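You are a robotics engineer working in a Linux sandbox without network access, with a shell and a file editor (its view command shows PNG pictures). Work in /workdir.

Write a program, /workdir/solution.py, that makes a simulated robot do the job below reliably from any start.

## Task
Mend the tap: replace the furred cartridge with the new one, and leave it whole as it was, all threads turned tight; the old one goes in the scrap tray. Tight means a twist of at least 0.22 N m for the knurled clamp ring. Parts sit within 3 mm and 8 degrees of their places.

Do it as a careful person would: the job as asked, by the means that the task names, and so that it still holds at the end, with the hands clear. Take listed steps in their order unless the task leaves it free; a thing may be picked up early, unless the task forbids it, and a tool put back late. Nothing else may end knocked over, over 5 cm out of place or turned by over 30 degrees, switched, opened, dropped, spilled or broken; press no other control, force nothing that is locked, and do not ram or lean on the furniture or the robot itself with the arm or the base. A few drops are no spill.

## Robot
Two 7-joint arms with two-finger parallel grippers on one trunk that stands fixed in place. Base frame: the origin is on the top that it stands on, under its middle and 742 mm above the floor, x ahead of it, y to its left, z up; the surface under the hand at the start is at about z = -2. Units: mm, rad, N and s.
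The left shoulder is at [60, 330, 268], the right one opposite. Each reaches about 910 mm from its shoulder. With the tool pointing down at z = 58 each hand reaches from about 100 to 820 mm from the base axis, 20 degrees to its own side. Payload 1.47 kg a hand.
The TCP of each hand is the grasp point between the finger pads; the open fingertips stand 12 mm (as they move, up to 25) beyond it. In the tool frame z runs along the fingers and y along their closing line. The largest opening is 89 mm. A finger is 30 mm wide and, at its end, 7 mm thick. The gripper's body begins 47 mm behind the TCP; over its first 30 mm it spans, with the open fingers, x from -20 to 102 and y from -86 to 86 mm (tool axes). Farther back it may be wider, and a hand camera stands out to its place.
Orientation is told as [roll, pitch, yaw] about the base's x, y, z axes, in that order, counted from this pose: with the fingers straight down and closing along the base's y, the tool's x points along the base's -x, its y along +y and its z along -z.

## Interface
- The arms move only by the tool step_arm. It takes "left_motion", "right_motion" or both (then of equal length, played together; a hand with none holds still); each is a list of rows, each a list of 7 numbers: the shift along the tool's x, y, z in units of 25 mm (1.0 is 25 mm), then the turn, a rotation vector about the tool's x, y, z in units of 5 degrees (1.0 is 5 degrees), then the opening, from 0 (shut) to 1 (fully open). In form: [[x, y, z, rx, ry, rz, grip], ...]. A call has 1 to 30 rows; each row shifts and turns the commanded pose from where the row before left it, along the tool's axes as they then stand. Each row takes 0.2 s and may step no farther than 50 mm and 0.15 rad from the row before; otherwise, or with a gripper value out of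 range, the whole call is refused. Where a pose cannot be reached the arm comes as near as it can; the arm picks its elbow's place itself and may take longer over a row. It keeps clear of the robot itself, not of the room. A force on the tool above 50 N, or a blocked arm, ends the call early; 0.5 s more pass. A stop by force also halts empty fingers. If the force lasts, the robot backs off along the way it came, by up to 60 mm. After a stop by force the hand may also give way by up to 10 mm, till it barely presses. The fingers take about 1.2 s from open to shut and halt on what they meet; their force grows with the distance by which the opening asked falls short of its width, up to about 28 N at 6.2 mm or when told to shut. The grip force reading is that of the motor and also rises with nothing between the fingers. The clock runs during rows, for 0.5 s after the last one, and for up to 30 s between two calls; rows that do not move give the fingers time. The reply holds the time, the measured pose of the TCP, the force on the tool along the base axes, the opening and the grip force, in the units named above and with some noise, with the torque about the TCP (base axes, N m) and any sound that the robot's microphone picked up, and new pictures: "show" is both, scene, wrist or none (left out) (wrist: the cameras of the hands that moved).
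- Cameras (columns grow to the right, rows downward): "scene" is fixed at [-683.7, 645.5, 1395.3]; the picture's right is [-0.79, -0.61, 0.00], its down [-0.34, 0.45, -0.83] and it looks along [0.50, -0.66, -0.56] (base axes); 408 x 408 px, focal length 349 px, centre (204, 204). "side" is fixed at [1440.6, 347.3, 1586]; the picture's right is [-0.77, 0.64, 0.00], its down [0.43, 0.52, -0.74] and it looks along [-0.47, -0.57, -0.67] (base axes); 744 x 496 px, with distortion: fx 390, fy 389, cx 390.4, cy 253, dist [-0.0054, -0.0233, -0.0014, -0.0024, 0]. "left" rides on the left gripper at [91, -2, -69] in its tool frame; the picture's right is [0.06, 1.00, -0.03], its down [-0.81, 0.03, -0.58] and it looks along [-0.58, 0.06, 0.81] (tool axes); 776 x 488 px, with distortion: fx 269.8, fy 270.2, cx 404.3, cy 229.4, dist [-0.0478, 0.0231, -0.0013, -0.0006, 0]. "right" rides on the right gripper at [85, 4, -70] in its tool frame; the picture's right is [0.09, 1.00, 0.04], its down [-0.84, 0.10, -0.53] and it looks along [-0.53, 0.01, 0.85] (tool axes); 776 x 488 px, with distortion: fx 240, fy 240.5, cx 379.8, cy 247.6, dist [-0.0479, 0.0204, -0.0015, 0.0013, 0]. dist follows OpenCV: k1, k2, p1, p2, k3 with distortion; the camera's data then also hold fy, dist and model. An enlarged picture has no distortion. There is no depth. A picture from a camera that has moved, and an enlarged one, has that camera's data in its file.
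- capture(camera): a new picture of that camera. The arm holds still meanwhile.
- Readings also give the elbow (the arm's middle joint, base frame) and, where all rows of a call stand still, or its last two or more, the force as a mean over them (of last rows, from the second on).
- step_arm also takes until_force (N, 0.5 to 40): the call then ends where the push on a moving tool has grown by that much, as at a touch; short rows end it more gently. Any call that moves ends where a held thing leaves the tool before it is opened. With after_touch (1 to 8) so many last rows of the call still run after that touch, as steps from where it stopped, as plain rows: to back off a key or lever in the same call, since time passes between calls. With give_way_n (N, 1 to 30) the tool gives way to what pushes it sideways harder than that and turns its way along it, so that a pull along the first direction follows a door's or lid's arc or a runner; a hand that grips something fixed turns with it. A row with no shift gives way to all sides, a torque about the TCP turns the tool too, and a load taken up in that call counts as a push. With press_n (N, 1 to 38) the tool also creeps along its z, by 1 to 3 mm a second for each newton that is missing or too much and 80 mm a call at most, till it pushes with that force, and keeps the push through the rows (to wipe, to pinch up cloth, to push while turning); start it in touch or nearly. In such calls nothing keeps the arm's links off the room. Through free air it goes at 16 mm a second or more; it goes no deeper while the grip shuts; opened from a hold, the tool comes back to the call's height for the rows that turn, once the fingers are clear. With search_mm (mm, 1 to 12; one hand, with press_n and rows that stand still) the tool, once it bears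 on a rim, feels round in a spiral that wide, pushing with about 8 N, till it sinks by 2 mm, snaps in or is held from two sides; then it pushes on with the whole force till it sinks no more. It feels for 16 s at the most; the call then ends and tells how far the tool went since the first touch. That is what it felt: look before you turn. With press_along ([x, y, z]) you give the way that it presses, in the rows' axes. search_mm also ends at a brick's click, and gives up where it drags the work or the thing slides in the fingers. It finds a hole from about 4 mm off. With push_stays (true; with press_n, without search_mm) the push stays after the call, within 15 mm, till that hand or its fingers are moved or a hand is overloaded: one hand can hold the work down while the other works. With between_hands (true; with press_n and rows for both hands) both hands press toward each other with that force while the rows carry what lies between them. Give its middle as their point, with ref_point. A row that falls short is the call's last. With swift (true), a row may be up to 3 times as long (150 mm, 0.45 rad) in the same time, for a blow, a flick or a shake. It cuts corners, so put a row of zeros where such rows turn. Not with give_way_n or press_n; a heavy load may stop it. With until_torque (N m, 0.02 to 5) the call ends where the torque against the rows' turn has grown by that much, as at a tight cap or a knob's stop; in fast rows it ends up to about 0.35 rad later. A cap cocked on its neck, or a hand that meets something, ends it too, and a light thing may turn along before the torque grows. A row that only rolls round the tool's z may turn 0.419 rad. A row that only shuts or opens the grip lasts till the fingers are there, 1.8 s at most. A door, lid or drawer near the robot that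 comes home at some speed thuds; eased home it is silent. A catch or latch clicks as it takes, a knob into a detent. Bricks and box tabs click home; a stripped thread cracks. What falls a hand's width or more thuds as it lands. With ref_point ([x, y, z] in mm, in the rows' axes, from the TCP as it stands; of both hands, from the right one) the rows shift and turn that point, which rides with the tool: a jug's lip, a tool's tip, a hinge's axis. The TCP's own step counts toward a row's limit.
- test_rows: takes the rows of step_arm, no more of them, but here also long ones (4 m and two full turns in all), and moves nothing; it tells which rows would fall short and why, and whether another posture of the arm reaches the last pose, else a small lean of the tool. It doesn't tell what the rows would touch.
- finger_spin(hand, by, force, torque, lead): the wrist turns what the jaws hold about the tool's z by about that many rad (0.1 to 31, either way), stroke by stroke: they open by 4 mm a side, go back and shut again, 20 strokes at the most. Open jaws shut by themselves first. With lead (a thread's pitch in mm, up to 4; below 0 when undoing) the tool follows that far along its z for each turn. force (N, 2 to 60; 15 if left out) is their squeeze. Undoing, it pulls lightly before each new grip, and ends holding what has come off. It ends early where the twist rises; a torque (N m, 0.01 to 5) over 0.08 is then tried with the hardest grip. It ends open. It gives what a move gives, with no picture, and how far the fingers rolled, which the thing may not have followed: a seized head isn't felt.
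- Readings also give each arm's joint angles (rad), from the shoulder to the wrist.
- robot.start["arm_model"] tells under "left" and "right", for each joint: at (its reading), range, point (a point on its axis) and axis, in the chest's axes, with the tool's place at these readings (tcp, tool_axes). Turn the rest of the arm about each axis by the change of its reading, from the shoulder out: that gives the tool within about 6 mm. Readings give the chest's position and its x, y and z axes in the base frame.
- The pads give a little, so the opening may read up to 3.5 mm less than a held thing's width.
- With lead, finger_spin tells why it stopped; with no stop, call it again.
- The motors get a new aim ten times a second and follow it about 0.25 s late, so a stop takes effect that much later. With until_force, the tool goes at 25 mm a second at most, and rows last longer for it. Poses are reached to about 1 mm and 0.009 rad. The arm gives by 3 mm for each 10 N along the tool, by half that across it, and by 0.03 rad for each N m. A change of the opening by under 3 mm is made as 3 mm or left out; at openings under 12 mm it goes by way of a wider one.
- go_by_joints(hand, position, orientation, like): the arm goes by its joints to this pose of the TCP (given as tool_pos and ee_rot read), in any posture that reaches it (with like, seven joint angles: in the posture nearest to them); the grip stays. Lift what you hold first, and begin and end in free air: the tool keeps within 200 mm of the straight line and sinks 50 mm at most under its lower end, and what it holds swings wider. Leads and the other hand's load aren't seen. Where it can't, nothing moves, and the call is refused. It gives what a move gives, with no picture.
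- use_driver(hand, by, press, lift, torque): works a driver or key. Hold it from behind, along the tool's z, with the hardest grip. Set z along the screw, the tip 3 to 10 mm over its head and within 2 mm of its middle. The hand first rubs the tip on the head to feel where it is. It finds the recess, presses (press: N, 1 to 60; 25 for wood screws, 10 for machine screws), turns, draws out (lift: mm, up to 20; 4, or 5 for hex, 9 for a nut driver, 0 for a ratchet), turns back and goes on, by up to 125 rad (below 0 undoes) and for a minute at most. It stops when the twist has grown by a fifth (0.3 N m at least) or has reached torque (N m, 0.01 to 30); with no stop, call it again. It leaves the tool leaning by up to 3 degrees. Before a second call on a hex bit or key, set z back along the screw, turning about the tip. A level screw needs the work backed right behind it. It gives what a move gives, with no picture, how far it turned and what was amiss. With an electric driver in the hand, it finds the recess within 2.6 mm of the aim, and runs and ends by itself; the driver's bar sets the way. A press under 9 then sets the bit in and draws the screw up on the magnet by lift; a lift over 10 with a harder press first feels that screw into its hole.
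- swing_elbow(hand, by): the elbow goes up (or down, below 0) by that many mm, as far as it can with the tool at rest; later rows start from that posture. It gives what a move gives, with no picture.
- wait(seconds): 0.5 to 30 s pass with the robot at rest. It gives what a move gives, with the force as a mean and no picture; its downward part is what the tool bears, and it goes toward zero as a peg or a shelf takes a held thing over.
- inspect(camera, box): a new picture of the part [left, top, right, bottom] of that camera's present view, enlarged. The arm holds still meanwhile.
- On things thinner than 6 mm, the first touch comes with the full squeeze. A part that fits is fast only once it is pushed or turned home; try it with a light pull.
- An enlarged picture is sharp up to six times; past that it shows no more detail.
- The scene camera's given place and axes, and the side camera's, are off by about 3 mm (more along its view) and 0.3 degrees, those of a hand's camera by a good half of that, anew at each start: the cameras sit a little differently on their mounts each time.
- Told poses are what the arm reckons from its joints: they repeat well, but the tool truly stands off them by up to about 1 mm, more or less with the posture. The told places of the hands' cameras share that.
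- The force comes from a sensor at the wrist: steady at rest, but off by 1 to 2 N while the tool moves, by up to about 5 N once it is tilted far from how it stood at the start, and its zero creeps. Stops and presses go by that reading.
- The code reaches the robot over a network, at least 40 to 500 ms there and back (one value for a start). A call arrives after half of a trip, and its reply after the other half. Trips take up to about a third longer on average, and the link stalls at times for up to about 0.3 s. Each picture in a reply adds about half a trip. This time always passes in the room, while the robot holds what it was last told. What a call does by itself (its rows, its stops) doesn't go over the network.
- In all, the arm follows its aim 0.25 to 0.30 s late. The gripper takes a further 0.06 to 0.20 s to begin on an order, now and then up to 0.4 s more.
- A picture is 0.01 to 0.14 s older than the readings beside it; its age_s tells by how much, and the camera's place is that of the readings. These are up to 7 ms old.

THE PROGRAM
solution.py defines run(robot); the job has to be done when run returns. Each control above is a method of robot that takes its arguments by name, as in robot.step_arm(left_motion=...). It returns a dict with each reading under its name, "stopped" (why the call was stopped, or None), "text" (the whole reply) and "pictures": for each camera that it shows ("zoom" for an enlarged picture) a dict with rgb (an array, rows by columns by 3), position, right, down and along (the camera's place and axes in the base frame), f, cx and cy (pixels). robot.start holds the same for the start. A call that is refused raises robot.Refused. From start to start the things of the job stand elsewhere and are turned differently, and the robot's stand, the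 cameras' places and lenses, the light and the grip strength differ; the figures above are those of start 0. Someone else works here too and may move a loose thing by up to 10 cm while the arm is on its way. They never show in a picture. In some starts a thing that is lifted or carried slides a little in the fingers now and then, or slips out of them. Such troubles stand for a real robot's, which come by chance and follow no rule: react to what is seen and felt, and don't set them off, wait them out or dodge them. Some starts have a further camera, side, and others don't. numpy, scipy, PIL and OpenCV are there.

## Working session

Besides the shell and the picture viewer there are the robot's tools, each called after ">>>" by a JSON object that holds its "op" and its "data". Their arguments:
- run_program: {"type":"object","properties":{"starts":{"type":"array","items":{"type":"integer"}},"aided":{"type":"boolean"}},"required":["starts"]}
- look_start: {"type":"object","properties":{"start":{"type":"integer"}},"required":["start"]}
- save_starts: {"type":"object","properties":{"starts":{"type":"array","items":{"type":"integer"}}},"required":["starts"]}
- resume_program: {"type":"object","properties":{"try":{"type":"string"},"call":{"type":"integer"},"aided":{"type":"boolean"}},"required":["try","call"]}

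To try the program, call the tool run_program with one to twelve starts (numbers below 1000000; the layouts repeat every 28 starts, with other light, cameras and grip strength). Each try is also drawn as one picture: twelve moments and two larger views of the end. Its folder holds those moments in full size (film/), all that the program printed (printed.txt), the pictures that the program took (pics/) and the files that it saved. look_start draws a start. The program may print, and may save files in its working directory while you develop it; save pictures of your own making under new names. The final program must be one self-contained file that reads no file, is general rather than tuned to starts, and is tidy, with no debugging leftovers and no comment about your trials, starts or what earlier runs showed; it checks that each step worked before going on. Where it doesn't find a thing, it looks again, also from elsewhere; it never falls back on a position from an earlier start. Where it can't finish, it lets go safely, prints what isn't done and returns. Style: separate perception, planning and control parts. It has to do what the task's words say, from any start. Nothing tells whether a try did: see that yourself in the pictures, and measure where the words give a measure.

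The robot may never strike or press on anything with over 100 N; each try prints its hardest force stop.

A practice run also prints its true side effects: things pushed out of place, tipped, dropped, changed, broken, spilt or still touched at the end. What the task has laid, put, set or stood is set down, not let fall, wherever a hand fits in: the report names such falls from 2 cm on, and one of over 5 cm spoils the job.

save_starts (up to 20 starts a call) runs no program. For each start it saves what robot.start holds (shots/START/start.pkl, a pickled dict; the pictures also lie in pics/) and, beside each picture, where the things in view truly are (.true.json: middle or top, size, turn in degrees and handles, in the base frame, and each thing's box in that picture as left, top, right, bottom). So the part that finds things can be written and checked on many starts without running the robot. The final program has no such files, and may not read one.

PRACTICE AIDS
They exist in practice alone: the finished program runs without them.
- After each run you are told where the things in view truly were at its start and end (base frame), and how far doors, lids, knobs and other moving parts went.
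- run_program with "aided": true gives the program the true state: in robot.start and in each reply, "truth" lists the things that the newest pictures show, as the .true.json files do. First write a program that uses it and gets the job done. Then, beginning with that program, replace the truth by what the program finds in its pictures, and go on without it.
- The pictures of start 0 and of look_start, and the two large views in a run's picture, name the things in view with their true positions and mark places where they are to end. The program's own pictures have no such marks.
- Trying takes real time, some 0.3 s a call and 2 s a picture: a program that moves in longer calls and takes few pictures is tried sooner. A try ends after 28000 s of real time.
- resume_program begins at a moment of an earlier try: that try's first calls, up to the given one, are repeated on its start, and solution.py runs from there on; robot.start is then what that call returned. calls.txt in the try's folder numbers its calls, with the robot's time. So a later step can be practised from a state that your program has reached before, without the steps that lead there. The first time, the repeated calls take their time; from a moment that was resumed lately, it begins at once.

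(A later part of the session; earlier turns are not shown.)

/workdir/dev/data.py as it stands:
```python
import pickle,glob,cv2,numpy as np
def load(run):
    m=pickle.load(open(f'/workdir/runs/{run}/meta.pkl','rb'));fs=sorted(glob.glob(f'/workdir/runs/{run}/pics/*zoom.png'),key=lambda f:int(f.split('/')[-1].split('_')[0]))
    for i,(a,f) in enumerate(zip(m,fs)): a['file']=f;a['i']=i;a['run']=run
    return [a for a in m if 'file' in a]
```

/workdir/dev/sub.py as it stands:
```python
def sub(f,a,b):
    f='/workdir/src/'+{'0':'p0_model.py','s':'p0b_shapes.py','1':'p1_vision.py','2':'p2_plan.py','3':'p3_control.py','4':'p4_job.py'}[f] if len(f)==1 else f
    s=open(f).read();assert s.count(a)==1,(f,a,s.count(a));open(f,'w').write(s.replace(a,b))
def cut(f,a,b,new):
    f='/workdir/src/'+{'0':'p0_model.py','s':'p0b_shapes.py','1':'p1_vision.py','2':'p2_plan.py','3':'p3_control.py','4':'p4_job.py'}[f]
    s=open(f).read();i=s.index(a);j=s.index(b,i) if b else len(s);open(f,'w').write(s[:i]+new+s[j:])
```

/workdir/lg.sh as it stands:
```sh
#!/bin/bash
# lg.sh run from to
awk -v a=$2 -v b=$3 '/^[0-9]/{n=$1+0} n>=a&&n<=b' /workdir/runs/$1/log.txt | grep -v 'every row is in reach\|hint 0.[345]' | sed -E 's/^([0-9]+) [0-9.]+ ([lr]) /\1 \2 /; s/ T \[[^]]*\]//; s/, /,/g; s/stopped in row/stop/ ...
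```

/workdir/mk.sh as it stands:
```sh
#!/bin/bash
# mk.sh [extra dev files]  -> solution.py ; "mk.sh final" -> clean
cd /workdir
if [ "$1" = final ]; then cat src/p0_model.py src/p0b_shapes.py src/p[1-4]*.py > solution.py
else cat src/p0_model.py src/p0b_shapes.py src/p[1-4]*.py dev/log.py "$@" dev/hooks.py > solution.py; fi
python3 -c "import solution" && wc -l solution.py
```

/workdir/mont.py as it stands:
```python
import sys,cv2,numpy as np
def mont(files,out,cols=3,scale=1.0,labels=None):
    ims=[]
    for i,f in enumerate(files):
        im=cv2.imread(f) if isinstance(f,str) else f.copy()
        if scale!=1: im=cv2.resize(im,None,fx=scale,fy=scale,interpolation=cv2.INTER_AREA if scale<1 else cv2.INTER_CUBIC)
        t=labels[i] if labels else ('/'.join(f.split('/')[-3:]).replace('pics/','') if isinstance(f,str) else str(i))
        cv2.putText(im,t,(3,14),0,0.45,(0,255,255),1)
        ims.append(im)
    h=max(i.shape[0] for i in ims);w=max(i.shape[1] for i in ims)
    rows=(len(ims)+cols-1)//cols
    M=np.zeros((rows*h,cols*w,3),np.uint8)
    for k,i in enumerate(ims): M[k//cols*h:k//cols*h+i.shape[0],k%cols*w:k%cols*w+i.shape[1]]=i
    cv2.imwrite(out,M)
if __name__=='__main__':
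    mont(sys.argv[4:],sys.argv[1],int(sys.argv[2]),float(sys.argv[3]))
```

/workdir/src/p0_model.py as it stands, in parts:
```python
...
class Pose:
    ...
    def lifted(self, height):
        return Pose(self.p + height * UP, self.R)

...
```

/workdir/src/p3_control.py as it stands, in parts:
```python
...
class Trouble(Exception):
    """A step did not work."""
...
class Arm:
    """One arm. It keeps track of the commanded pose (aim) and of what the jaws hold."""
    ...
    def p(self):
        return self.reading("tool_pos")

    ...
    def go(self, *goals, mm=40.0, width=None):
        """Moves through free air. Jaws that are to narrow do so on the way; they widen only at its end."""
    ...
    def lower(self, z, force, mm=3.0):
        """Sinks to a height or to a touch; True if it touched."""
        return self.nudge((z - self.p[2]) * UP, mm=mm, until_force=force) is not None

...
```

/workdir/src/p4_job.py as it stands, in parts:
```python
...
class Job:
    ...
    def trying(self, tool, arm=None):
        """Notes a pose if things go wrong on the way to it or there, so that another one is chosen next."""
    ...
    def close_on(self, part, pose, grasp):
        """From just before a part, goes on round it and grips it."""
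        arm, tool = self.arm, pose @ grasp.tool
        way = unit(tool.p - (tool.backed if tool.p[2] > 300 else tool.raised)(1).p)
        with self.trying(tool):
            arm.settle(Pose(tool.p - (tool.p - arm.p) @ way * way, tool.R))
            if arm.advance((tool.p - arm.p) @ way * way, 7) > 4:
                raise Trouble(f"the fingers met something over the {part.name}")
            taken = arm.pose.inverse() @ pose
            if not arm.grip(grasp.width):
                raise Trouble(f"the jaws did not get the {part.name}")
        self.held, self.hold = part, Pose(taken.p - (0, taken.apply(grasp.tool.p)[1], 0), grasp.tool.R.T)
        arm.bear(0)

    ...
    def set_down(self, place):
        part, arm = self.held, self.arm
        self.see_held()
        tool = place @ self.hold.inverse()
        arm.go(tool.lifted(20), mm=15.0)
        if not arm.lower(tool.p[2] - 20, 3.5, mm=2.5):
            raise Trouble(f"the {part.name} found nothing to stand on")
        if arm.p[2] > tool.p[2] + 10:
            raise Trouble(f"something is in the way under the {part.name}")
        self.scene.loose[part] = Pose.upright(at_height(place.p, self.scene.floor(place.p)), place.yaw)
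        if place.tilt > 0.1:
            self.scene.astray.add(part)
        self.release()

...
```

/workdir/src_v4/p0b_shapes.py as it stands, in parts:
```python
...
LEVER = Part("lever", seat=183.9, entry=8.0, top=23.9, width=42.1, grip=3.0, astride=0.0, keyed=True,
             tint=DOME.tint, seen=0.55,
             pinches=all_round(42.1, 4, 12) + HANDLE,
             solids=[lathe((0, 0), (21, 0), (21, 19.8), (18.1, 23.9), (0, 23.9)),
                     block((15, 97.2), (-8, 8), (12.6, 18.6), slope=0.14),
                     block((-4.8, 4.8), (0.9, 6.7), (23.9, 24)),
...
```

View /workdir/runs/041_start328/film.png

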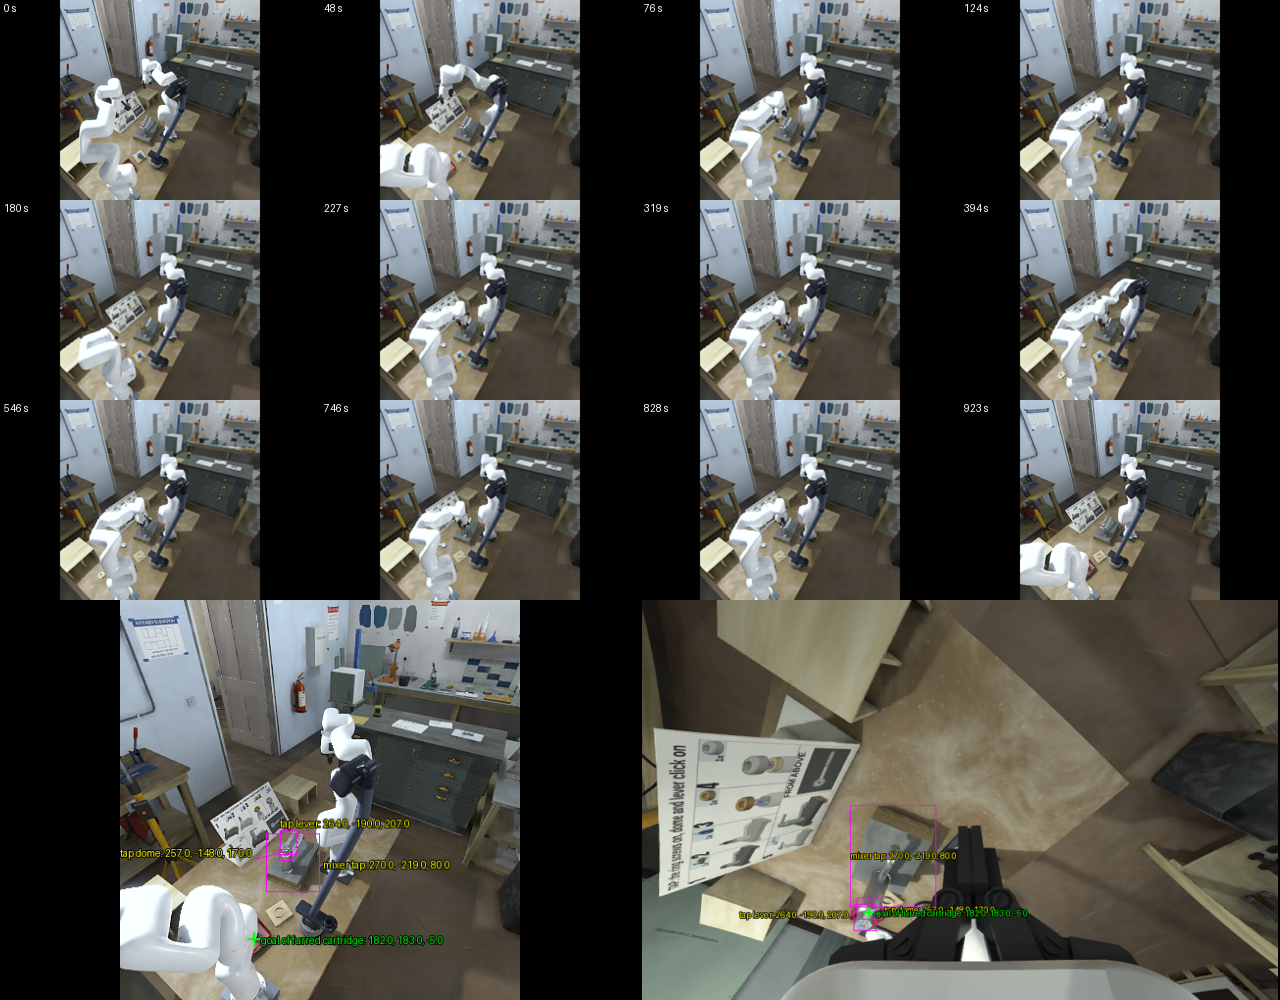

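```bash
cd /workdir && ./lg.sh 041_start332 490 545 170
```

```text
490 r wait [321.3,-658.8,421.4] [-1.0,0.7,129.0] F [0.6,-0.5,0.3] w 0.0 20.6 el 566 j-0.7,-0.2,-0.2 {'seconds': 0.5} 
491 PIC 54 left pick lever rt 964
492 r wait [321.3,-658.7,421.4] [-1.0,0.7,129.0] F [0.5,-0.4,0.1] w 0.0 20.4 el 566 j-0.7,-0.2,-0.2 {'seconds': 0.5} 
493 PIC 55 left pick lever rt 966
# > close_on lever left 0.87 w42 pitch 180
494 l 3 [378.9,-152.9,90.5] [-5.1,0.5,125.5] F [0.3,0.0,-0.3] w 63.9 0.0 el 492 j0.7,0.6,0.4  
495 l 14 [382.8,-150.0,34.1] [-5.1,0.5,125.5] F [0.2,-0.2,-0.3] w 63.9 0.1 el 472 j0.7,0.6,0.4 {'until_force': 7} 
496 l 3 [382.8,-150.1,34.3] [-5.0,0.5,125.5] F [0.3,-0.2,-0.3] w 42.3 27.4 el 472 j0.7,0.6,0.4  
497 l 3 [382.8,-150.1,34.3] [-5.0,0.5,125.5] F [0.5,0.0,-0.3] w 42.3 27.3 el 472 j0.7,0.6,0.4  
# < close_on lever 0.79 err [-0.1,0.1,1.1] yaw 172.4 t 175.0/175
498 l 6 [382.3,-150.2,54.2] [-5.0,0.5,125.5] F [0.2,0.0,-1.5] w 42.3 27.0 el 480 j0.7,0.6,0.4  
# > hand_over lever
500 l 30 [371.1,12.6,356.1] [69.1,65.8,161.1] F [0.4,-0.3,-1.6] w 42.3 27.1 el 556 j0.2,-0.4,0.1  
501 l 3 [371.1,12.6,386.4] [89.9,67.1,-179.8] F [0.5,-0.3,-1.3] w 42.3 27.9 el 557 j0.3,-0.4,0.0  
502 PIC 56 left see_held lever rt 981
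# < see_held lever 0.75 err [-0.1,0.7,0.8] yaw -22.9 t 89.9/90 hold [  1.   -0.1 -12.6]
504 r 30 [372.3,-198.5,401.5] [-50.4,-18.4,166.0] F [0.6,0.7,0.9] w 0.0 20.0 el 547 j-0.2,-0.5,-0.0  
505 r 10 [372.3,-198.3,388.0] [-89.8,-23.2,-179.6] F [0.8,0.7,0.3] w 0.0 20.5 el 560 j-0.1,-0.4,-0.3  
506 r 3 [372.3,-198.4,387.8] [-89.8,-23.2,-179.6] F [0.9,0.7,0.5] w 64.4 0.0 el 560 j-0.1,-0.4,-0.3  
507 r 7 [372.0,-77.4,386.8] [-89.8,-23.2,-179.8] F [0.8,1.0,0.4] w 64.4 0.1 el 555 j0.1,-0.4,-0.0  
# > close_on lever right 1.60 w42 pitch 0
508 r 3 [372.3,-77.5,387.7] [-89.8,-23.2,-179.8] F [1.0,0.7,0.2] w 64.4 0.0 el 555 j0.1,-0.4,-0.0  
509 r 12 [371.7,-29.3,387.5] [-89.8,-23.2,-179.8] F [0.6,0.7,0.5] w 64.4 0.0 el 556 j0.1,-0.4,0.1 {'until_force': 7} 
510 r 3 [371.3,-29.5,387.3] [-89.6,-23.3,-179.9] F [0.8,0.4,0.4] w 42.3 26.6 el 556 j0.1,-0.4,0.1  
511 r 3 [371.4,-29.5,387.3] [-89.6,-23.3,-179.9] F [0.4,-0.2,0.4] w 42.3 27.3 el 556 j0.1,-0.4,0.1  
# < close_on lever 0.75 err [-0.1,0.7,0.8] yaw -22.9 t 89.9/90
512 l 3 [371.1,12.6,386.1] [90.2,67.2,-179.5] F [0.6,-0.4,-0.4] w 64.4 0.1 el 558 j0.3,-0.4,0.0  
513 l 3 [371.1,62.7,385.6] [90.2,67.2,-179.4] F [0.7,0.1,-0.7] w 64.4 0.0 el 555 j0.2,-0.5,-0.1  
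514 l 1 [371.3,62.6,385.7] [90.2,67.2,-179.5] F [0.4,-0.4,-0.4] w 64.4 0.1 el 555 j0.2,-0.4,-0.1  
515 l 17 [511.3,329.5,431.8] [-0.1,-0.1,179.7] F [0.1,-0.2,-0.3] w 64.4 0.0 el 562 j-0.1,-0.0,0.1  
516 l swing_elbow [510.9,329.1,431.7] [-0.1,-0.1,179.6] F [0.1,-0.1,-0.3] w 64.4 0.0 el 562 j-0.1,-0.0,0.1 {'by': 400} left hand out of reach,approached as far as the arm
517 l go_by_joints [510.1,330.3,430.2] [-0.1,-0.1,-179.9] F [0.3,-0.2,-0.5] w 64.4 0.1 el 563 j-0.1,-0.0,0.1 {'position': [510.0,330.0,430.0],'orientation': [0,0,3.141592
518 l 10 [329.9,660.2,429.3] [0.0,0.1,-129.4] F [0.3,-0.1,-0.3] w 64.4 0.0 el 564 j-0.4,-0.1,-0.4  
# > park lever
520 r 30 [379.9,3.2,63.1] [0.0,-0.2,-155.3] F [0.5,-0.8,0.2] w 42.3 27.2 el 532 j0.0,0.3,0.8  
521 r 5 [382.9,16.9,83.1] [-0.5,-0.1,-135.0] F [0.4,-0.9,0.1] w 42.3 27.3 el 531 j-0.0,0.3,0.9  
522 r 7 [382.8,17.0,58.1] [-0.4,-0.1,-135.0] F [0.2,-0.7,0.3] w 42.3 26.8 el 523 j0.0,0.4,0.8 {'until_force': 5.0} 
# > set_down lever
523 PIC 57 right see_held lever rt 1017
# < see_held lever 0.90 err [-0.5,2.5,1.4] yaw 0.2 t 1.1/1 hold [ 2.  -2.   0.1]
524 r 2 [382.6,13.4,42.4] [0.8,-0.3,-135.0] F [0.5,-0.9,0.2] w 42.8 0.0 el 518 j0.1,0.4,0.8  
525 r 19 [382.8,13.9,43.7] [0.8,-0.3,-135.0] F [0.3,-0.8,1.9] w 40.0 28.0 el 518 j0.1,0.4,0.8 {'until_force': 3.5} stop 2 (right hand): ; the commanded pose now lies on t
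# ! set_down lever 0.90
# ! park lever 0.90
# ! fetch lever 0.90
# PRINT Trying again: something is in the way under the lever
# > let_go lever
# > park lever
527 r 5 [383.2,13.2,62.3] [0.0,0.1,-135.2] F [0.5,-0.9,0.4] w 0.0 18.0 el 526 j0.0,0.4,0.8  stop 3 (right hand): the held thing left the tool
# ! park lever 0.90
528 r 3 [383.3,13.5,62.0] [0.0,0.1,-135.1] F [0.7,-0.8,0.2] w 21.9 0.0 el 526 j0.0,0.4,0.8  
529 r 3 [382.9,13.3,112.5] [0.0,0.1,-135.1] F [0.5,-0.8,0.1] w 21.9 0.1 el 543 j-0.1,0.3,0.9  
# > fetch lever
# > hunt lever
531 r 8 [383.2,13.2,305.2] [0.3,0.1,-133.5] F [0.2,-1.0,0.0] w 21.9 0.1 el 562 j-0.1,-0.0,0.9  
532 r 3 [383.2,13.2,305.0] [0.3,0.1,-133.5] F [0.1,-0.8,0.1] w 88.7 0.0 el 562 j-0.1,-0.0,0.9  
533 PIC 58 right hunt lever rt 1027
#   hint 0.74 err [-4.6,3.2,-0.2] yaw -0.2 t 22.0/0
#   hint 0.78 err [-1.3,3.8,5.2] yaw -0.1 t 3.8/0
#   hint 0.60 err [204.7,-72.9,-30.4] yaw -149.8 t 81.8/0
535 r 5 [377.8,23.6,305.9] [-0.4,-0.1,-131.9] F [0.4,-0.7,0.4] w 88.7 0.1 el 562 j-0.1,-0.0,0.9  
536 PIC 59 right see_fallen lever rt 1061
538 r 7 [393.1,143.4,306.1] [-0.4,-0.2,-131.9] F [0.2,-0.5,0.2] w 88.7 0.1 el 508 j0.3,0.5,0.9  
539 PIC 60 right see_fallen lever rt 1063
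# < see_fallen lever 0.81 err [-1.8,3.2,1.2] yaw 0.1 t 0.4/0
# PRINT found lever tilt 0 z 0
# > pick lever left 0.05 w42 pitch 0
540 r 1 [392.9,142.8,329.6] [-0.5,-0.1,-131.8] F [0.3,-0.9,0.1] w 88.7 0.1 el 508 j0.3,0.5,0.9  
541 r 14 [509.7,-329.7,432.2] [0.2,0.3,-179.9] F [0.5,-1.0,0.2] w 88.7 0.0 el 563 j-0.5,-0.0,0.5  
542 r swing_elbow [509.7,-329.7,432.2] [0.3,0.3,-179.8] F [0.4,-0.7,0.2] w 88.7 0.1 el 563 j-0.5,-0.0,0.5 {'by': 400} right hand out of reach,approached as far as the arm
543 r go_by_joints [510.2,-330.2,429.8] [-0.1,0.2,-179.8] F [0.5,-0.8,0.0] w 88.7 0.0 el 563 j-0.1,-0.0,0.1 {'position': [510.0,-330.0,430.0],'orientation': [0,0,3.141592
544 r 10 [328.9,-659.5,431.6] [-0.1,-0.1,128.9] F [0.7,-1.0,0.0] w 88.7 0.0 el 565 j-0.4,-0.1,-0.4  
```

```bash
cd /workdir && python3 - <<'E'
import sys; sys.path.insert(0,'dev')
from sub import sub
s=open('src/p4_job.py').read()
if 'with self.trying(tool):\n            arm.go(tool.lifted(20)' not in s:
    sub('4','''        arm.go(tool.lifted(20), mm=15.0)
        if not arm.lower(tool.p[2] - 20, 3.5, mm=2.5):
            raise Trouble(f"the {part.name} found nothing to stand on")
        if arm.p[2] > tool.p[2] + 10:
            raise Trouble(f"something is in the way under the {part.name}")
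''','''        with self.trying(tool):
            arm.go(tool.lifted(20), mm=15.0)
            if not arm.lower(tool.p[2] - 20, 3.5, mm=2.5):
                raise Trouble(f"the {part.name} found nothing to stand on")
            if arm.p[2] > tool.p[2] + 10:
                raise Trouble(f"something is in the way under the {part.name}")
''')
E
grep -n "ease_off\|pull " -A0 src/*.py; for r in runs/038_start3*; do awk '/# > pull/{p=1;m=0;n=$0;next} /^# /{if(p){printf "%s %.1f; ", substr(n,10,5), m};p=0} p&&match($0,/F \[[^]]*\]/){split(substr($0,RSTART+3,RLENGTH-4),a,", "); if(-a[3]>m)m=-a[3]} END{print ""}' $r/log.txt; done; for r in runs/041_start3*; do awk '/# > pull/{p=1;m=0;n=$0;next} /^# /{if(p){printf "%s %.1f; ", substr(n,10,5), m};p=0} p&&match($0,/F \[[^]]*\]/){split(substr($0,RSTART+3,RLENGTH-4),a,", "); if(-a[3]>m)m=-a[3]} END{print ""}' $r/log.txt; done
```

```text
src/p1_vision.py:165:            pull += slopes * weight @ offset / tolerance ** 2
--
src/p3_control.py:226:    def ease_off(self, way, step, slack):
--
src/p4_job.py:401:        if not self.arm.ease_off(way, step, slack=2):
--
src/p4_job.py:403:                if not self.arm.ease_off(way, step, slack=way + 5):
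--
src/p4_job.py:440:        """Turns the ring anticlockwise, stroke by stroke, till a light pull lifts it."""
lever 11.2; dome 1.5; furre 14.4; 
lever 13.4; dome 10.8; furre 12.2; 
lever 15.4; dome 14.8; furre 16.9; 
lever 11.0; dome 5.9; furre 11.1; 
lever 10.1; dome 9.4; furre 10.5; 
lever 18.6; lever 18.6; lever 18.5; lever 18.7; lever 18.7; lever 18.6; lever 18.7; lever 19.3; 
lever 15.3; dome 10.5; furre 16.6; 
lever 9.7; dome 7.8; furre 15.2; 
lever 15.8; dome 13.4; furre 16.7; 
lever 17.5; dome 8.7; furre 9.3; 
lever 17.5; dome 11.4; furre 6.6; 
lever 9.7; dome 15.1; furre 7.4; 
lever 17.4; dome 9.7; furre 13.2; 
lever 17.6; dome 12.7; furre 13.4; 
lever 15.6; dome 7.3; furre 12.1; 
lever 11.4; dome 10.6; furre 15.1; 
lever 11.5; dome 8.3; furre 6.8; 
lever 15.3; dome 9.7; furre 15.7; 
lever 9.4; dome 13.2; furre 13.7; 
lever 18.2; dome 11.8; furre 15.0; 
lever 11.8; dome 14.2; furre 12.7; 
lever 14.0; dome 10.9; furre 15.1; 
lever 10.9; dome 14.2; furre 11.2; 
```

```bash
cd /workdir && n=$(grep -n "> pull furred" runs/041_start330/log.txt | head -1 | cut -d: -f1); sed -n "$n,+28p" runs/041_start330/log.txt | sed -E 's/^([0-9]+) [0-9.]+ ([lr]) /\1 \2 /; s/ T \[[^]]*\]//; s/, /,/g' | cut -c1-130
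```

```text
# > pull furred cartridge
189 test every row is in reach
190 r 30 [421.3,-208.8,428.6] [0.3,-0.3,-131.6] F [0.1,-0.1,-0.4] w 0.0 21.9 el 564 j0.0,-0.3,0.2  
191 r 28 [263.7,-82.3,88.0] [-28.7,1.0,-110.5] F [0.1,-0.2,0.2] w 0.0 21.5 el 563 j0.3,-0.0,0.3  
192 r 3 [262.9,-80.7,88.5] [-28.7,1.0,-110.5] F [0.2,-0.4,-0.1] w 0.0 21.5 el 563 j0.3,-0.0,0.3  
193 r 11 [263.6,-81.0,76.1] [-28.7,1.0,-110.6] F [0.1,-0.2,0.7] w 0.0 21.2 el 561 j0.3,-0.0,0.4 {'until_force': 3.0} stopped in ro
194 r 3 [263.7,-80.9,76.1] [-28.8,0.9,-110.6] F [-1.5,-1.0,6.4] w 0.0 21.2 el 561 j0.3,-0.0,0.4  
195 r 3 [263.7,-80.9,76.0] [-28.8,0.7,-110.6] F [-1.8,-3.3,14.6] w 0.0 21.7 el 561 j0.3,-0.0,0.4  
196 r 3 [263.8,-80.9,76.0] [-28.9,0.6,-110.6] F [-3.6,-1.8,20.2] w 0.0 21.7 el 561 j0.3,-0.0,0.4  
197 r 3 [263.9,-80.8,75.9] [-29.1,0.4,-110.6] F [-5.9,-2.9,29.0] w 0.0 21.3 el 561 j0.3,0.0,0.4  
198 r 3 [263.9,-80.8,75.9] [-29.0,0.5,-110.6] F [-5.0,-1.8,31.0] w 0.0 21.1 el 561 j0.3,0.0,0.4  
199 l 3 [165.7,-45.3,185.9] [-0.1,0.3,105.6] F [1.8,-3.6,-6.4] w 22.4 28.0 el 559 j0.5,-0.3,0.7  
200 l 3 [165.6,-44.9,186.1] [0.0,0.4,105.6] F [2.7,-6.2,-12.4] w 22.4 28.3 el 558 j0.5,-0.3,0.7  
201 l 3 [165.8,-44.8,187.9] [0.0,0.2,105.6] F [2.3,-5.7,-15.0] w 22.4 27.6 el 559 j0.5,-0.3,0.7  
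202 l 3 [165.6,-44.9,189.8] [0.0,0.0,105.6] F [2.1,-3.6,-15.1] w 22.4 28.1 el 559 j0.5,-0.3,0.7  
203 l 3 [166.2,-45.4,195.4] [0.1,-0.3,105.5] F [-1.3,1.9,-13.0] w 22.4 27.9 el 559 j0.5,-0.3,0.7  
204 l 3 [166.3,-45.6,198.6] [0.1,-0.1,105.6] F [-1.5,0.8,-14.3] w 22.4 28.1 el 559 j0.5,-0.3,0.7  
205 l 3 [166.0,-45.4,201.9] [-0.1,0.1,105.6] F [0.6,0.9,-13.6] w 22.4 28.2 el 559 j0.5,-0.3,0.7  
206 l 3 [166.4,-46.0,207.2] [0.0,-0.1,105.6] F [-1.6,1.9,-9.3] w 22.4 27.6 el 559 j0.5,-0.3,0.7  
207 l 3 [166.0,-47.4,213.2] [-0.1,0.5,105.6] F [1.1,-1.5,0.4] w 22.4 27.6 el 558 j0.5,-0.3,0.7  
208 r 30 [420.6,-228.4,419.9] [0.2,0.6,-135.3] F [0.3,-0.4,0.0] w 0.0 21.8 el 563 j0.0,-0.3,0.2  
209 r 28 [320.6,-663.2,415.7] [-0.9,0.2,129.0] F [0.1,-0.4,-0.2] w 0.0 21.5 el 564 j-0.5,-0.2,-0.4  
210 l 5 [166.2,-46.2,230.6] [0.0,0.3,105.6] F [0.2,-0.4,-0.3] w 22.4 28.3 el 557 j0.5,-0.4,0.7  
211 test every row is in reach
212 l 30 [274.0,439.0,170.5] [0.2,0.1,-148.0] F [0.5,-0.5,-0.1] w 22.4 28.0 el 508 j-0.4,-0.8,-0.0  
213 l 5 [221.9,475.9,170.4] [0.0,-0.1,-132.1] F [0.1,-0.4,-0.1] w 22.4 27.3 el 486 j-0.6,-0.9,-0.1  
214 PIC 23 left scrap  rt 493
215 test every row is in reach
216 l 5 [214.4,472.2,168.2] [-0.1,0.2,-128.2] F [0.1,-0.4,-0.2] w 22.4 27.9 el 475 j-0.7,-1.0,-0.1  
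```

```bash
cd /workdir && python3 - <<'E'
import sys; sys.path.insert(0,'dev')
from sub import sub
sub('4','''"""Has the resting hand press on the tap's plate meanwhile."""''','''"""Has the resting hand press on the tap's plate meanwhile, if it can get there."""''')
sub('4','''            raise Trouble("the other hand can't hold the tap down")
''','''            yield
            return
''')
E
cat > dev/x4.py <<'E'

_ease=Arm.ease_off
Arm.ease_off=lambda self,way,step,slack: False if slack==2 and JOB[0].held is LEVER else _ease(self,way,step,slack)
E
./mk.sh dev/x4.py
```

```text
2012 solution.py
```

>>> {"op": "run_program", "data": {"starts": [340,342,343,344,345,347,349,351,352,353], "aided": true}}

```text
start 340: the program ran to its end; ended at 1137 s after 653 calls; force stops 0; side effects: none; picture: runs/042_start340/film.png
truly, at the start (base frame, mm): mixer tap middle [306.0, -216.0, 77.0], turned -126.0 degrees; new cartridge middle [235.0, 149.0, 39.0], turned 152.0 degrees; tap dome middle [346.0, -161.0, 163.0], turned -126.0 degrees; tap lever middle [323.0, -193.0, 198.0], turned -126.0 degrees; scrap tray top [208.0, 328.0, -3.0], turned -93.0 degrees; cartridge stand middle [235.0, 149.0, 3.0], turned -92.0 degrees
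truly, at the end (base frame, mm): mixer tap middle [306.0, -215.0, 77.0], turned -126.0 degrees; new cartridge middle [345.0, -159.0, 162.0], turned -127.0 degrees; tap dome middle [347.0, -159.0, 163.0], turned -125.0 degrees; tap lever middle [323.0, -192.0, 198.0], turned -126.0 degrees; furred cartridge middle [211.0, 325.0, 32.0], turned -92.0 degrees; scrap tray top [208.0, 328.0, -3.0], turned -93.0 degrees
[541] the lever has moved
[559] found lever tilt 1 z 1
[648] The tap is mended.
[653] real 1229 cpu 78

start 342: the program ran to its end; ended at 1028 s after 542 calls; force stops 0; side effects: none; picture: runs/042_start342/film.png
truly, at the start (base frame, mm): mixer tap middle [249.0, 173.0, 71.0], turned 22.0 degrees; new cartridge middle [167.0, -15.0, 34.0], turned -71.0 degrees; tap dome middle [188.0, 149.0, 153.0], turned 22.0 degrees; tap lever middle [224.0, 163.0, 186.0], turned 22.0 degrees; scrap tray top [182.0, -157.0, -6.0], turned 89.0 degrees; cartridge stand middle [168.0, -15.0, -1.0], turned 91.0 degrees
truly, at the end (base frame, mm): mixer tap middle [247.0, 174.0, 71.0], turned 21.0 degrees; new cartridge middle [186.0, 150.0, 152.0], turned 22.0 degrees; tap dome middle [185.0, 151.0, 153.0], turned 21.0 degrees; tap lever middle [221.0, 164.0, 186.0], turned 20.0 degrees; furred cartridge middle [201.0, -135.0, 27.0], turned 90.0 degrees; scrap tray top [182.0, -157.0, -6.0], turned 89.0 degrees
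[537] The tap is mended.
[542] real 1077 cpu 51

start 343: the program ran to its end; ended at 1264 s after 621 calls; force stops 0; side effects: none; picture: runs/042_start343/film.png
truly, at the start (base frame, mm): mixer tap middle [269.0, -180.0, 85.0], turned -4.0 degrees; new cartridge middle [216.0, 200.0, 45.0], turned 93.0 degrees; tap dome middle [197.0, -175.0, 174.0], turned -4.0 degrees; tap lever middle [239.0, -178.0, 211.0], turned -4.0 degrees; scrap tray top [251.0, 352.0, 1.0], turned -101.0 degrees
truly, at the end (base frame, mm): mixer tap middle [269.0, -180.0, 85.0], turned -4.0 degrees; new cartridge middle [197.0, -177.0, 173.0], turned -4.0 degrees; tap dome middle [197.0, -176.0, 174.0], turned -3.0 degrees; tap lever middle [239.0, -179.0, 211.0], turned -4.0 degrees; furred cartridge middle [261.0, 367.0, 37.0], turned 79.0 degrees; scrap tray top [251.0, 352.0, 1.0], turned -101.0 degrees
[305] the part left the fingers
[317] found new cartridge tilt 0 z 14
[616] The tap is mended.
[621] real 1294 cpu 95

start 344: the program ran to its end; ended at 880 s after 510 calls; force stops 0; side effects: none; picture: runs/042_start344/film.png
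truly, at the start (base frame, mm): mixer tap middle [318.0, -164.0, 85.0], turned -154.0 degrees; new cartridge middle [256.0, 167.0, 44.0], turned 5.0 degrees; tap dome middle [383.0, -131.0, 176.0], turned -154.0 degrees; tap lever middle [345.0, -150.0, 213.0], turned -154.0 degrees; scrap tray top [228.0, 362.0, -1.0], turned -77.0 degrees
truly, at the end (base frame, mm): mixer tap middle [318.0, -163.0, 85.0], turned -153.0 degrees; new cartridge middle [383.0, -129.0, 175.0], turned -154.0 degrees; tap dome middle [384.0, -130.0, 176.0], turned -150.0 degrees; tap lever middle [346.0, -150.0, 213.0], turned -153.0 degrees; furred cartridge middle [236.0, 374.0, 35.0], turned -79.0 degrees; scrap tray top [228.0, 362.0, -1.0], turned -77.0 degrees
[505] The tap is mended.
[510] real 958 cpu 48

start 345: the program ran to its end; ended at 1697 s after 784 calls; force stops 0; side effects: none; picture: runs/042_start345/film.png
truly, at the start (base frame, mm): mixer tap middle [393.0, -197.0, 83.0], turned -87.0 degrees; new cartridge middle [224.0, 92.0, 43.0], turned -7.0 degrees; tap dome middle [389.0, -126.0, 172.0], turned -87.0 degrees; tap lever middle [391.0, -168.0, 208.0], turned -87.0 degrees; scrap tray top [231.0, 290.0, -1.0], turned -84.0 degrees
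truly, at the end (base frame, mm): mixer tap middle [393.0, -197.0, 83.0], turned -87.0 degrees; new cartridge middle [388.0, -125.0, 170.0], turned -88.0 degrees; tap dome middle [390.0, -126.0, 172.0], turned -88.0 degrees; tap lever middle [392.0, -167.0, 208.0], turned -88.0 degrees; furred cartridge middle [238.0, 271.0, 35.0], turned -57.0 degrees; scrap tray top [231.0, 290.0, -1.0], turned -84.0 degrees
[269] the part left the fingers
[281] found new cartridge tilt 90 z 17
[311] found new cartridge tilt 90 z 17
[354] the part left the fingers
[378] found new cartridge tilt 91 z 17
[422] found new cartridge tilt 91 z 18
[674] the part left the fingers
[686] found lever tilt 94 z 22
[724] found lever tilt 1 z -2
[779] The tap is mended.
[784] real 1777 cpu 262

start 347: the program ran to its end; ended at 1124 s after 562 calls; force stops 0; side effects: none; picture: runs/042_start347/film.png
truly, at the start (base frame, mm): mixer tap middle [314.0, -325.0, 81.0], turned -120.0 degrees; new cartridge middle [219.0, 10.0, 41.0], turned -135.0 degrees; tap dome middle [351.0, -263.0, 171.0], turned -120.0 degrees; tap lever middle [330.0, -299.0, 207.0], turned -120.0 degrees; scrap tray top [215.0, 204.0, -3.0], turned -86.0 degrees; cartridge stand middle [219.0, 9.0, 3.0], turned -91.0 degrees
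truly, at the end (base frame, mm): mixer tap middle [314.0, -325.0, 81.0], turned -120.0 degrees; new cartridge middle [348.0, -262.0, 169.0], turned -120.0 degrees; tap dome middle [350.0, -263.0, 171.0], turned -120.0 degrees; tap lever middle [329.0, -299.0, 207.0], turned -120.0 degrees; furred cartridge middle [216.0, 195.0, 33.0], turned -85.0 degrees; scrap tray top [215.0, 204.0, -3.0], turned -86.0 degrees
[557] The tap is mended.
[562] real 1157 cpu 53

start 349: the program ran to its end; ended at 966 s after 540 calls; force stops 0; side effects: none; picture: runs/042_start349/film.png
truly, at the start (base frame, mm): mixer tap middle [303.0, -212.0, 79.0], turned -130.0 degrees; new cartridge middle [218.0, 42.0, 39.0], turned -160.0 degrees; tap dome middle [349.0, -157.0, 168.0], turned -130.0 degrees; tap lever middle [322.0, -189.0, 205.0], turned -130.0 degrees; scrap tray top [215.0, 221.0, -4.0], turned -80.0 degrees; cartridge stand middle [218.0, 40.0, 2.0], turned -82.0 degrees; tap leaflet middle [603.0, -254.0, 124.0], turned -95.0 degrees; scrap tray middle [215.0, 221.0, 9.0], turned -80.0 degrees
truly, at the end (base frame, mm): mixer tap middle [303.0, -211.0, 79.0], turned -130.0 degrees; new cartridge middle [347.0, -156.0, 167.0], turned -129.0 degrees; tap dome middle [348.0, -156.0, 168.0], turned -129.0 degrees; tap lever middle [322.0, -188.0, 205.0], turned -130.0 degrees; furred cartridge middle [226.0, 206.0, 31.0], turned -109.0 degrees; scrap tray top [215.0, 221.0, -4.0], turned -80.0 degrees
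[313] the clamp ring has moved
[327] found clamp ring tilt 1 z 0
[341] the part left the fingers
[353] found clamp ring tilt 1 z -0
[535] The tap is mended.
[540] real 1058 cpu 108

start 351: the program ran to its end; ended at 1096 s after 587 calls; force stops 0; side effects: none; picture: runs/042_start351/film.png
truly, at the start (base frame, mm): mixer tap middle [270.0, -177.0, 88.0], turned -82.0 degrees; new cartridge middle [192.0, 167.0, 46.0], turned 42.0 degrees; tap dome middle [260.0, -103.0, 181.0], turned -82.0 degrees; tap lever middle [266.0, -146.0, 220.0], turned -82.0 degrees; scrap tray top [199.0, 339.0, -1.0], turned -108.0 degrees
truly, at the end (base frame, mm): mixer tap middle [270.0, -176.0, 88.0], turned -82.0 degrees; new cartridge middle [258.0, -102.0, 180.0], turned -82.0 degrees; tap dome middle [260.0, -102.0, 181.0], turned -152.0 degrees; tap lever middle [266.0, -145.0, 220.0], turned -82.0 degrees; furred cartridge middle [186.0, 344.0, 37.0], turned -136.0 degrees; scrap tray top [199.0, 339.0, -1.0], turned -108.0 degrees
[470] the part left the fingers
[482] found dome tilt 0 z -1
[582] The tap is mended.
[587] real 1180 cpu 95

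start 352: the program ran to its end; ended at 994 s after 514 calls; force stops 0; side effects: none; picture: runs/042_start352/film.png
truly, at the start (base frame, mm): mixer tap middle [297.0, -174.0, 78.0], turned -85.0 degrees; new cartridge middle [244.0, 312.0, 40.0], turned -27.0 degrees; tap dome middle [291.0, -107.0, 162.0], turned -85.0 degrees; tap lever middle [295.0, -146.0, 196.0], turned -85.0 degrees; scrap tray top [240.0, 465.0, -1.0], turned -102.0 degrees
truly, at the end (base frame, mm): mixer tap middle [297.0, -174.0, 78.0], turned -84.0 degrees; new cartridge middle [289.0, -107.0, 161.0], turned -84.0 degrees; tap dome middle [290.0, -107.0, 162.0], turned -84.0 degrees; tap lever middle [294.0, -146.0, 196.0], turned -85.0 degrees; furred cartridge middle [231.0, 451.0, 32.0], turned 14.0 degrees; scrap tray top [240.0, 465.0, -1.0], turned -102.0 degrees
[88] the part left the fingers
[100] found lever tilt 0 z -0
[509] The tap is mended.
[514] real 1069 cpu 67

start 353: the program ran to its end; ended at 1121 s after 618 calls; force stops 0; side effects: none; picture: runs/042_start353/film.png
truly, at the start (base frame, mm): mixer tap middle [322.0, -232.0, 85.0], turned -73.0 degrees; new cartridge middle [204.0, 10.0, 46.0], turned -6.0 degrees; tap dome middle [302.0, -165.0, 172.0], turned -73.0 degrees; tap lever middle [314.0, -204.0, 208.0], turned -73.0 degrees; scrap tray top [228.0, 214.0, 3.0], turned -109.0 degrees; cartridge stand middle [205.0, 11.0, 9.0], turned -109.0 degrees; scrap tray middle [228.0, 214.0, 17.0], turned -109.0 degrees
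truly, at the end (base frame, mm): mixer tap middle [322.0, -232.0, 85.0], turned -73.0 degrees; new cartridge middle [300.0, -166.0, 171.0], turned -74.0 degrees; tap dome middle [301.0, -165.0, 172.0], turned -68.0 degrees; tap lever middle [313.0, -204.0, 208.0], turned -73.0 degrees; furred cartridge middle [229.0, 205.0, 38.0], turned 99.0 degrees; scrap tray top [228.0, 214.0, 3.0], turned -109.0 degrees
[195] the part left the fingers
[247] the part left the fingers
[259] found furred cartridge tilt 91 z 21
[613] The tap is mended.
[618] real 1155 cpu 86
```

```bash
cd /workdir; grep -n "press_top\|PIC.*dome" runs/042_start351/log.txt | cut -c1-170; echo; ./lg.sh 042_start353 188 225 170
```

```text
58:# > press_top lever
68:# < press_top lever 0.69 gap -0.5 
150:118 PIC 17 left see_held dome rt 247
159:126 PIC 18 left see_loose dome rt 257
408:# > press_top new cartridge
431:# < press_top new cartridge 0.70 gap 0.2 
536:# > press_top clamp ring
546:# < press_top clamp ring 0.75 gap 0.1 
554:457 PIC 47 left see_loose dome rt 923
560:461 PIC 48 left pick dome rt 926
562:463 PIC 49 left pick dome rt 928
583:476 PIC 50 left hunt dome rt 944
600:479 PIC 51 left see_fallen dome rt 1004
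603:482 PIC 52 left see_fallen dome rt 1006
610:486 PIC 53 left pick dome rt 1016
612:488 PIC 54 left pick dome rt 1018
624:497 PIC 55 left see_held dome rt 1033
626:498 PIC 56 left see_tap dome rt 1034
647:# > press_top dome
660:# < press_top dome 0.61 gap -1.0 heard: snap
714:# > press_top lever
730:# < press_top lever 0.68 gap -0.3 heard: snap

188 l 3 [303.1,-165.1,189.9] [-0.2,0.0,36.1] F [0.7,-0.2,0.4] w 60.1 0.1 el 526 j0.5,0.4,0.7  
189 l 3 [302.9,-164.9,190.1] [0.2,0.1,36.1] F [0.6,-0.6,0.4] w 48.4 26.6 el 525 j0.5,0.4,0.7  
190 l 3 [302.9,-164.9,190.1] [0.2,0.1,36.1] F [0.6,-0.7,0.2] w 48.4 27.4 el 525 j0.5,0.4,0.7  
191 l 22 [303.1,-165.1,191.5] [-0.6,-0.1,-163.6] F [0.5,-0.4,-0.3] w 48.4 27.4 el 530 j0.9,0.3,0.3 {'give_way_n': 3} 
192 l 3 [303.1,-165.1,194.1] [-0.6,-0.1,-163.6] F [0.8,-0.4,-0.5] w 48.4 27.6 el 530 j0.9,0.3,0.3  
193 l 3 [303.1,-165.2,196.0] [-0.7,-0.1,-163.6] F [0.8,-0.5,-0.3] w 48.4 27.4 el 530 j0.9,0.3,0.3  
194 l 3 [303.9,-165.4,198.6] [-0.7,-0.1,-163.6] F [0.8,-0.5,0.0] w 48.4 28.0 el 531 j0.9,0.3,0.3  
195 l 10 [303.6,-165.2,234.5] [-0.5,0.0,-163.6] F [0.5,-0.6,0.1] w 32.5 1.1 el 535 j0.9,0.3,0.3  stop 7 (left hand): the held thing left the tool
# ! draw_off clamp ring 0.89
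# PRINT Trying again: the part left the fingers
# > let_go clamp ring
196 l 3 [303.5,-165.1,234.5] [-0.5,0.0,-163.6] F [0.6,-0.7,0.0] w 54.9 0.0 el 535 j0.9,0.3,0.3  
197 l 3 [303.8,-165.5,284.6] [-0.5,0.0,-163.6] F [0.6,-0.6,-0.2] w 54.9 0.0 el 536 j0.9,0.3,0.3  
# > draw_off clamp ring
199 l 28 [302.9,-163.4,254.4] [0.0,-0.1,36.3] F [0.5,-0.3,0.2] w 54.9 0.0 el 535 j0.6,0.3,0.6  
200 l 3 [302.9,-163.4,254.4] [0.0,0.0,36.3] F [0.6,-0.3,0.3] w 70.7 0.1 el 535 j0.6,0.3,0.6  
201 PIC 20 left see_tap  rt 431
# < see_tap  0.63 err [1.6,0.5,-1.0] yaw -0.1 t 0.2/0 s 1.051
# < see_on_tap clamp ring 0.84 err [0.6,0.5,0.3] yaw 0.0 t 0.0/0
# > close_on clamp ring left 0.00 w49 pitch 0
202 l 3 [303.5,-164.7,254.4] [0.0,0.0,35.8] F [0.6,-0.4,0.2] w 70.7 0.0 el 533 j0.6,0.3,0.6  
203 l 3 [302.0,-165.3,254.4] [0.0,-0.1,35.8] F [0.5,-0.3,0.4] w 70.7 0.2 el 533 j0.6,0.3,0.6  
204 l 3 [302.5,-164.4,254.4] [0.0,-0.1,35.8] F [0.4,-0.3,0.2] w 70.7 0.2 el 534 j0.6,0.3,0.6  
205 l 15 [302.7,-164.8,189.4] [0.0,0.0,35.8] F [0.7,-0.4,0.2] w 70.7 0.0 el 527 j0.6,0.4,0.6 {'until_force': 7} 
206 l 3 [302.8,-164.9,189.6] [-0.1,0.0,36.3] F [2.7,-3.2,0.3] w 48.9 27.5 el 528 j0.6,0.4,0.6  
207 l 3 [302.8,-164.9,189.6] [0.0,0.0,36.2] F [1.0,-0.9,0.2] w 48.9 27.1 el 528 j0.6,0.4,0.6  
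# < close_on clamp ring 0.84 err [0.6,0.5,0.3] yaw 0.0 t 0.0/0
# > unscrew clamp ring
208 l 23 [303.3,-164.8,191.0] [0.0,-0.3,-164.2] F [2.5,-3.0,-0.2] w 48.9 27.2 el 532 j0.9,0.3,0.2 {'give_way_n': 3} 
209 l 3 [303.2,-164.4,193.2] [0.0,-0.3,-164.2] F [0.4,-0.3,-0.4] w 48.9 27.3 el 532 j0.9,0.3,0.2  
210 l 3 [303.0,-165.1,195.4] [0.0,-0.3,-164.2] F [0.7,-0.3,-0.4] w 48.9 27.7 el 532 j0.9,0.3,0.2  
211 l 3 [303.1,-165.3,197.0] [0.0,-0.3,-164.2] F [0.5,-0.4,-0.5] w 48.9 27.7 el 532 j0.9,0.3,0.2  
212 l 10 [303.2,-164.7,243.0] [0.0,-0.3,-164.2] F [0.2,-0.3,-0.6] w 48.9 27.4 el 537 j0.9,0.3,0.2  
# > park clamp ring
214 l 30 [400.3,253.2,238.9] [0.1,-0.2,150.2] F [0.7,-0.4,-0.3] w 48.9 27.6 el 557 j0.3,-0.4,-0.1  
215 l 14 [341.6,350.7,80.6] [0.4,-0.1,135.1] F [0.5,-0.4,-0.6] w 48.9 27.4 el 558 j0.3,-0.4,-0.4  
216 l 7 [341.7,350.9,56.6] [0.4,0.0,135.1] F [0.9,-0.3,-0.6] w 48.9 27.5 el 563 j0.3,-0.3,-0.4 {'until_force': 5.0} 
# > set_down clamp ring
217 PIC 21 left see_held clamp ring rt 469
# < see_held clamp ring 0.85 err [0.4,0.1,0.8] yaw 0.0 t 0.5/1 hold [-0.4 -0.   0.3]
218 l 1 [341.1,352.1,41.3] [-0.3,-0.2,134.9] F [0.3,-0.4,-0.6] w 48.9 27.4 el 563 j0.3,-0.2,-0.4  
219 l 18 [341.5,352.1,25.0] [-0.3,-0.2,134.8] F [0.5,0.1,0.4] w 48.9 28.4 el 565 j0.3,-0.1,-0.4 {'until_force': 3.5} stop 9 (left hand): ; the commanded pose now lies on 
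220 l 3 [341.5,352.1,24.9] [-0.3,-0.2,134.8] F [0.5,0.0,0.3] w 71.2 0.0 el 565 j0.3,-0.1,-0.4  
221 l 3 [340.7,352.4,75.3] [-0.4,-0.2,134.9] F [0.7,-0.4,0.0] w 71.2 0.1 el 559 j0.2,-0.4,-0.4  
223 l 16 [341.9,351.7,307.2] [0.0,-0.1,-175.7] F [0.3,-0.2,-0.4] w 71.2 0.0 el 529 j0.0,-0.7,-0.1  
224 l 3 [341.9,351.7,307.2] [0.0,-0.1,-175.7] F [0.1,-0.1,-0.3] w 88.9 0.2 el 529 j0.0,-0.7,-0.1  
225 PIC 22 left see_loose clamp ring rt 480
# < see_loose clamp ring 0.79 err [-1.3,1.0,-0.8] yaw 0.0 t 0.9/0
# > scrap 
# > draw_off furred cartridge
```

```bash
cd /workdir && python3 pics.py 2 0.75 042_start351:48,53,57,58 2>&1 | tail -3; cat pics.py | head -20; grep -n PIC runs/042_start351/log.txt | tail -10
```

```text
    m=pickle.load(open(f'/workdir/runs/{run}/meta.pkl','rb'));fs=sorted(glob.glob(f'/workdir/runs/{run}/pics/*zoom.png'),key=lambda f:int(f.split('/')[-1].split('_')[0]))
                  ~~~~^^^^^^^^^^^^^^^^^^^^^^^^^^^^^^^^^^^^^^
FileNotFoundError: [Errno 2] No such file or directory: '/workdir/runs/042_startstart351/meta.pkl'
import sys;sys.path.insert(0,'/workdir/dev')
from data import load
from mont import mont
fs=[];lab=[]
for a in sys.argv[3:]:
    r,ns=a.split(':');r=r.replace('_','_start');m=load(r)
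    for n in ns.split(','): fs.append(m[int(n)]['file']);lab.append(r+' '+n)
mont(fs,'/workdir/m.png',int(sys.argv[1]),float(sys.argv[2]),lab)
626:498 PIC 56 left see_tap dome rt 1034
645:514 PIC 57 left see_tap  rt 1065
661:527 PIC 58 left see_tap  rt 1087
668:531 PIC 59 left see_loose lever rt 1092
674:535 PIC 60 left pick lever rt 1099
676:537 PIC 61 left pick lever rt 1100
691:549 PIC 62 left see_held lever rt 1119
693:550 PIC 63 left see_tap lever rt 1120
712:566 PIC 64 left see_tap  rt 1147
731:582 PIC 65 left see_tap  rt 1172
```

```bash
cd /workdir && python3 pics.py 2 0.75 042_351:48,53,58,65
```

```text
(no output)
```

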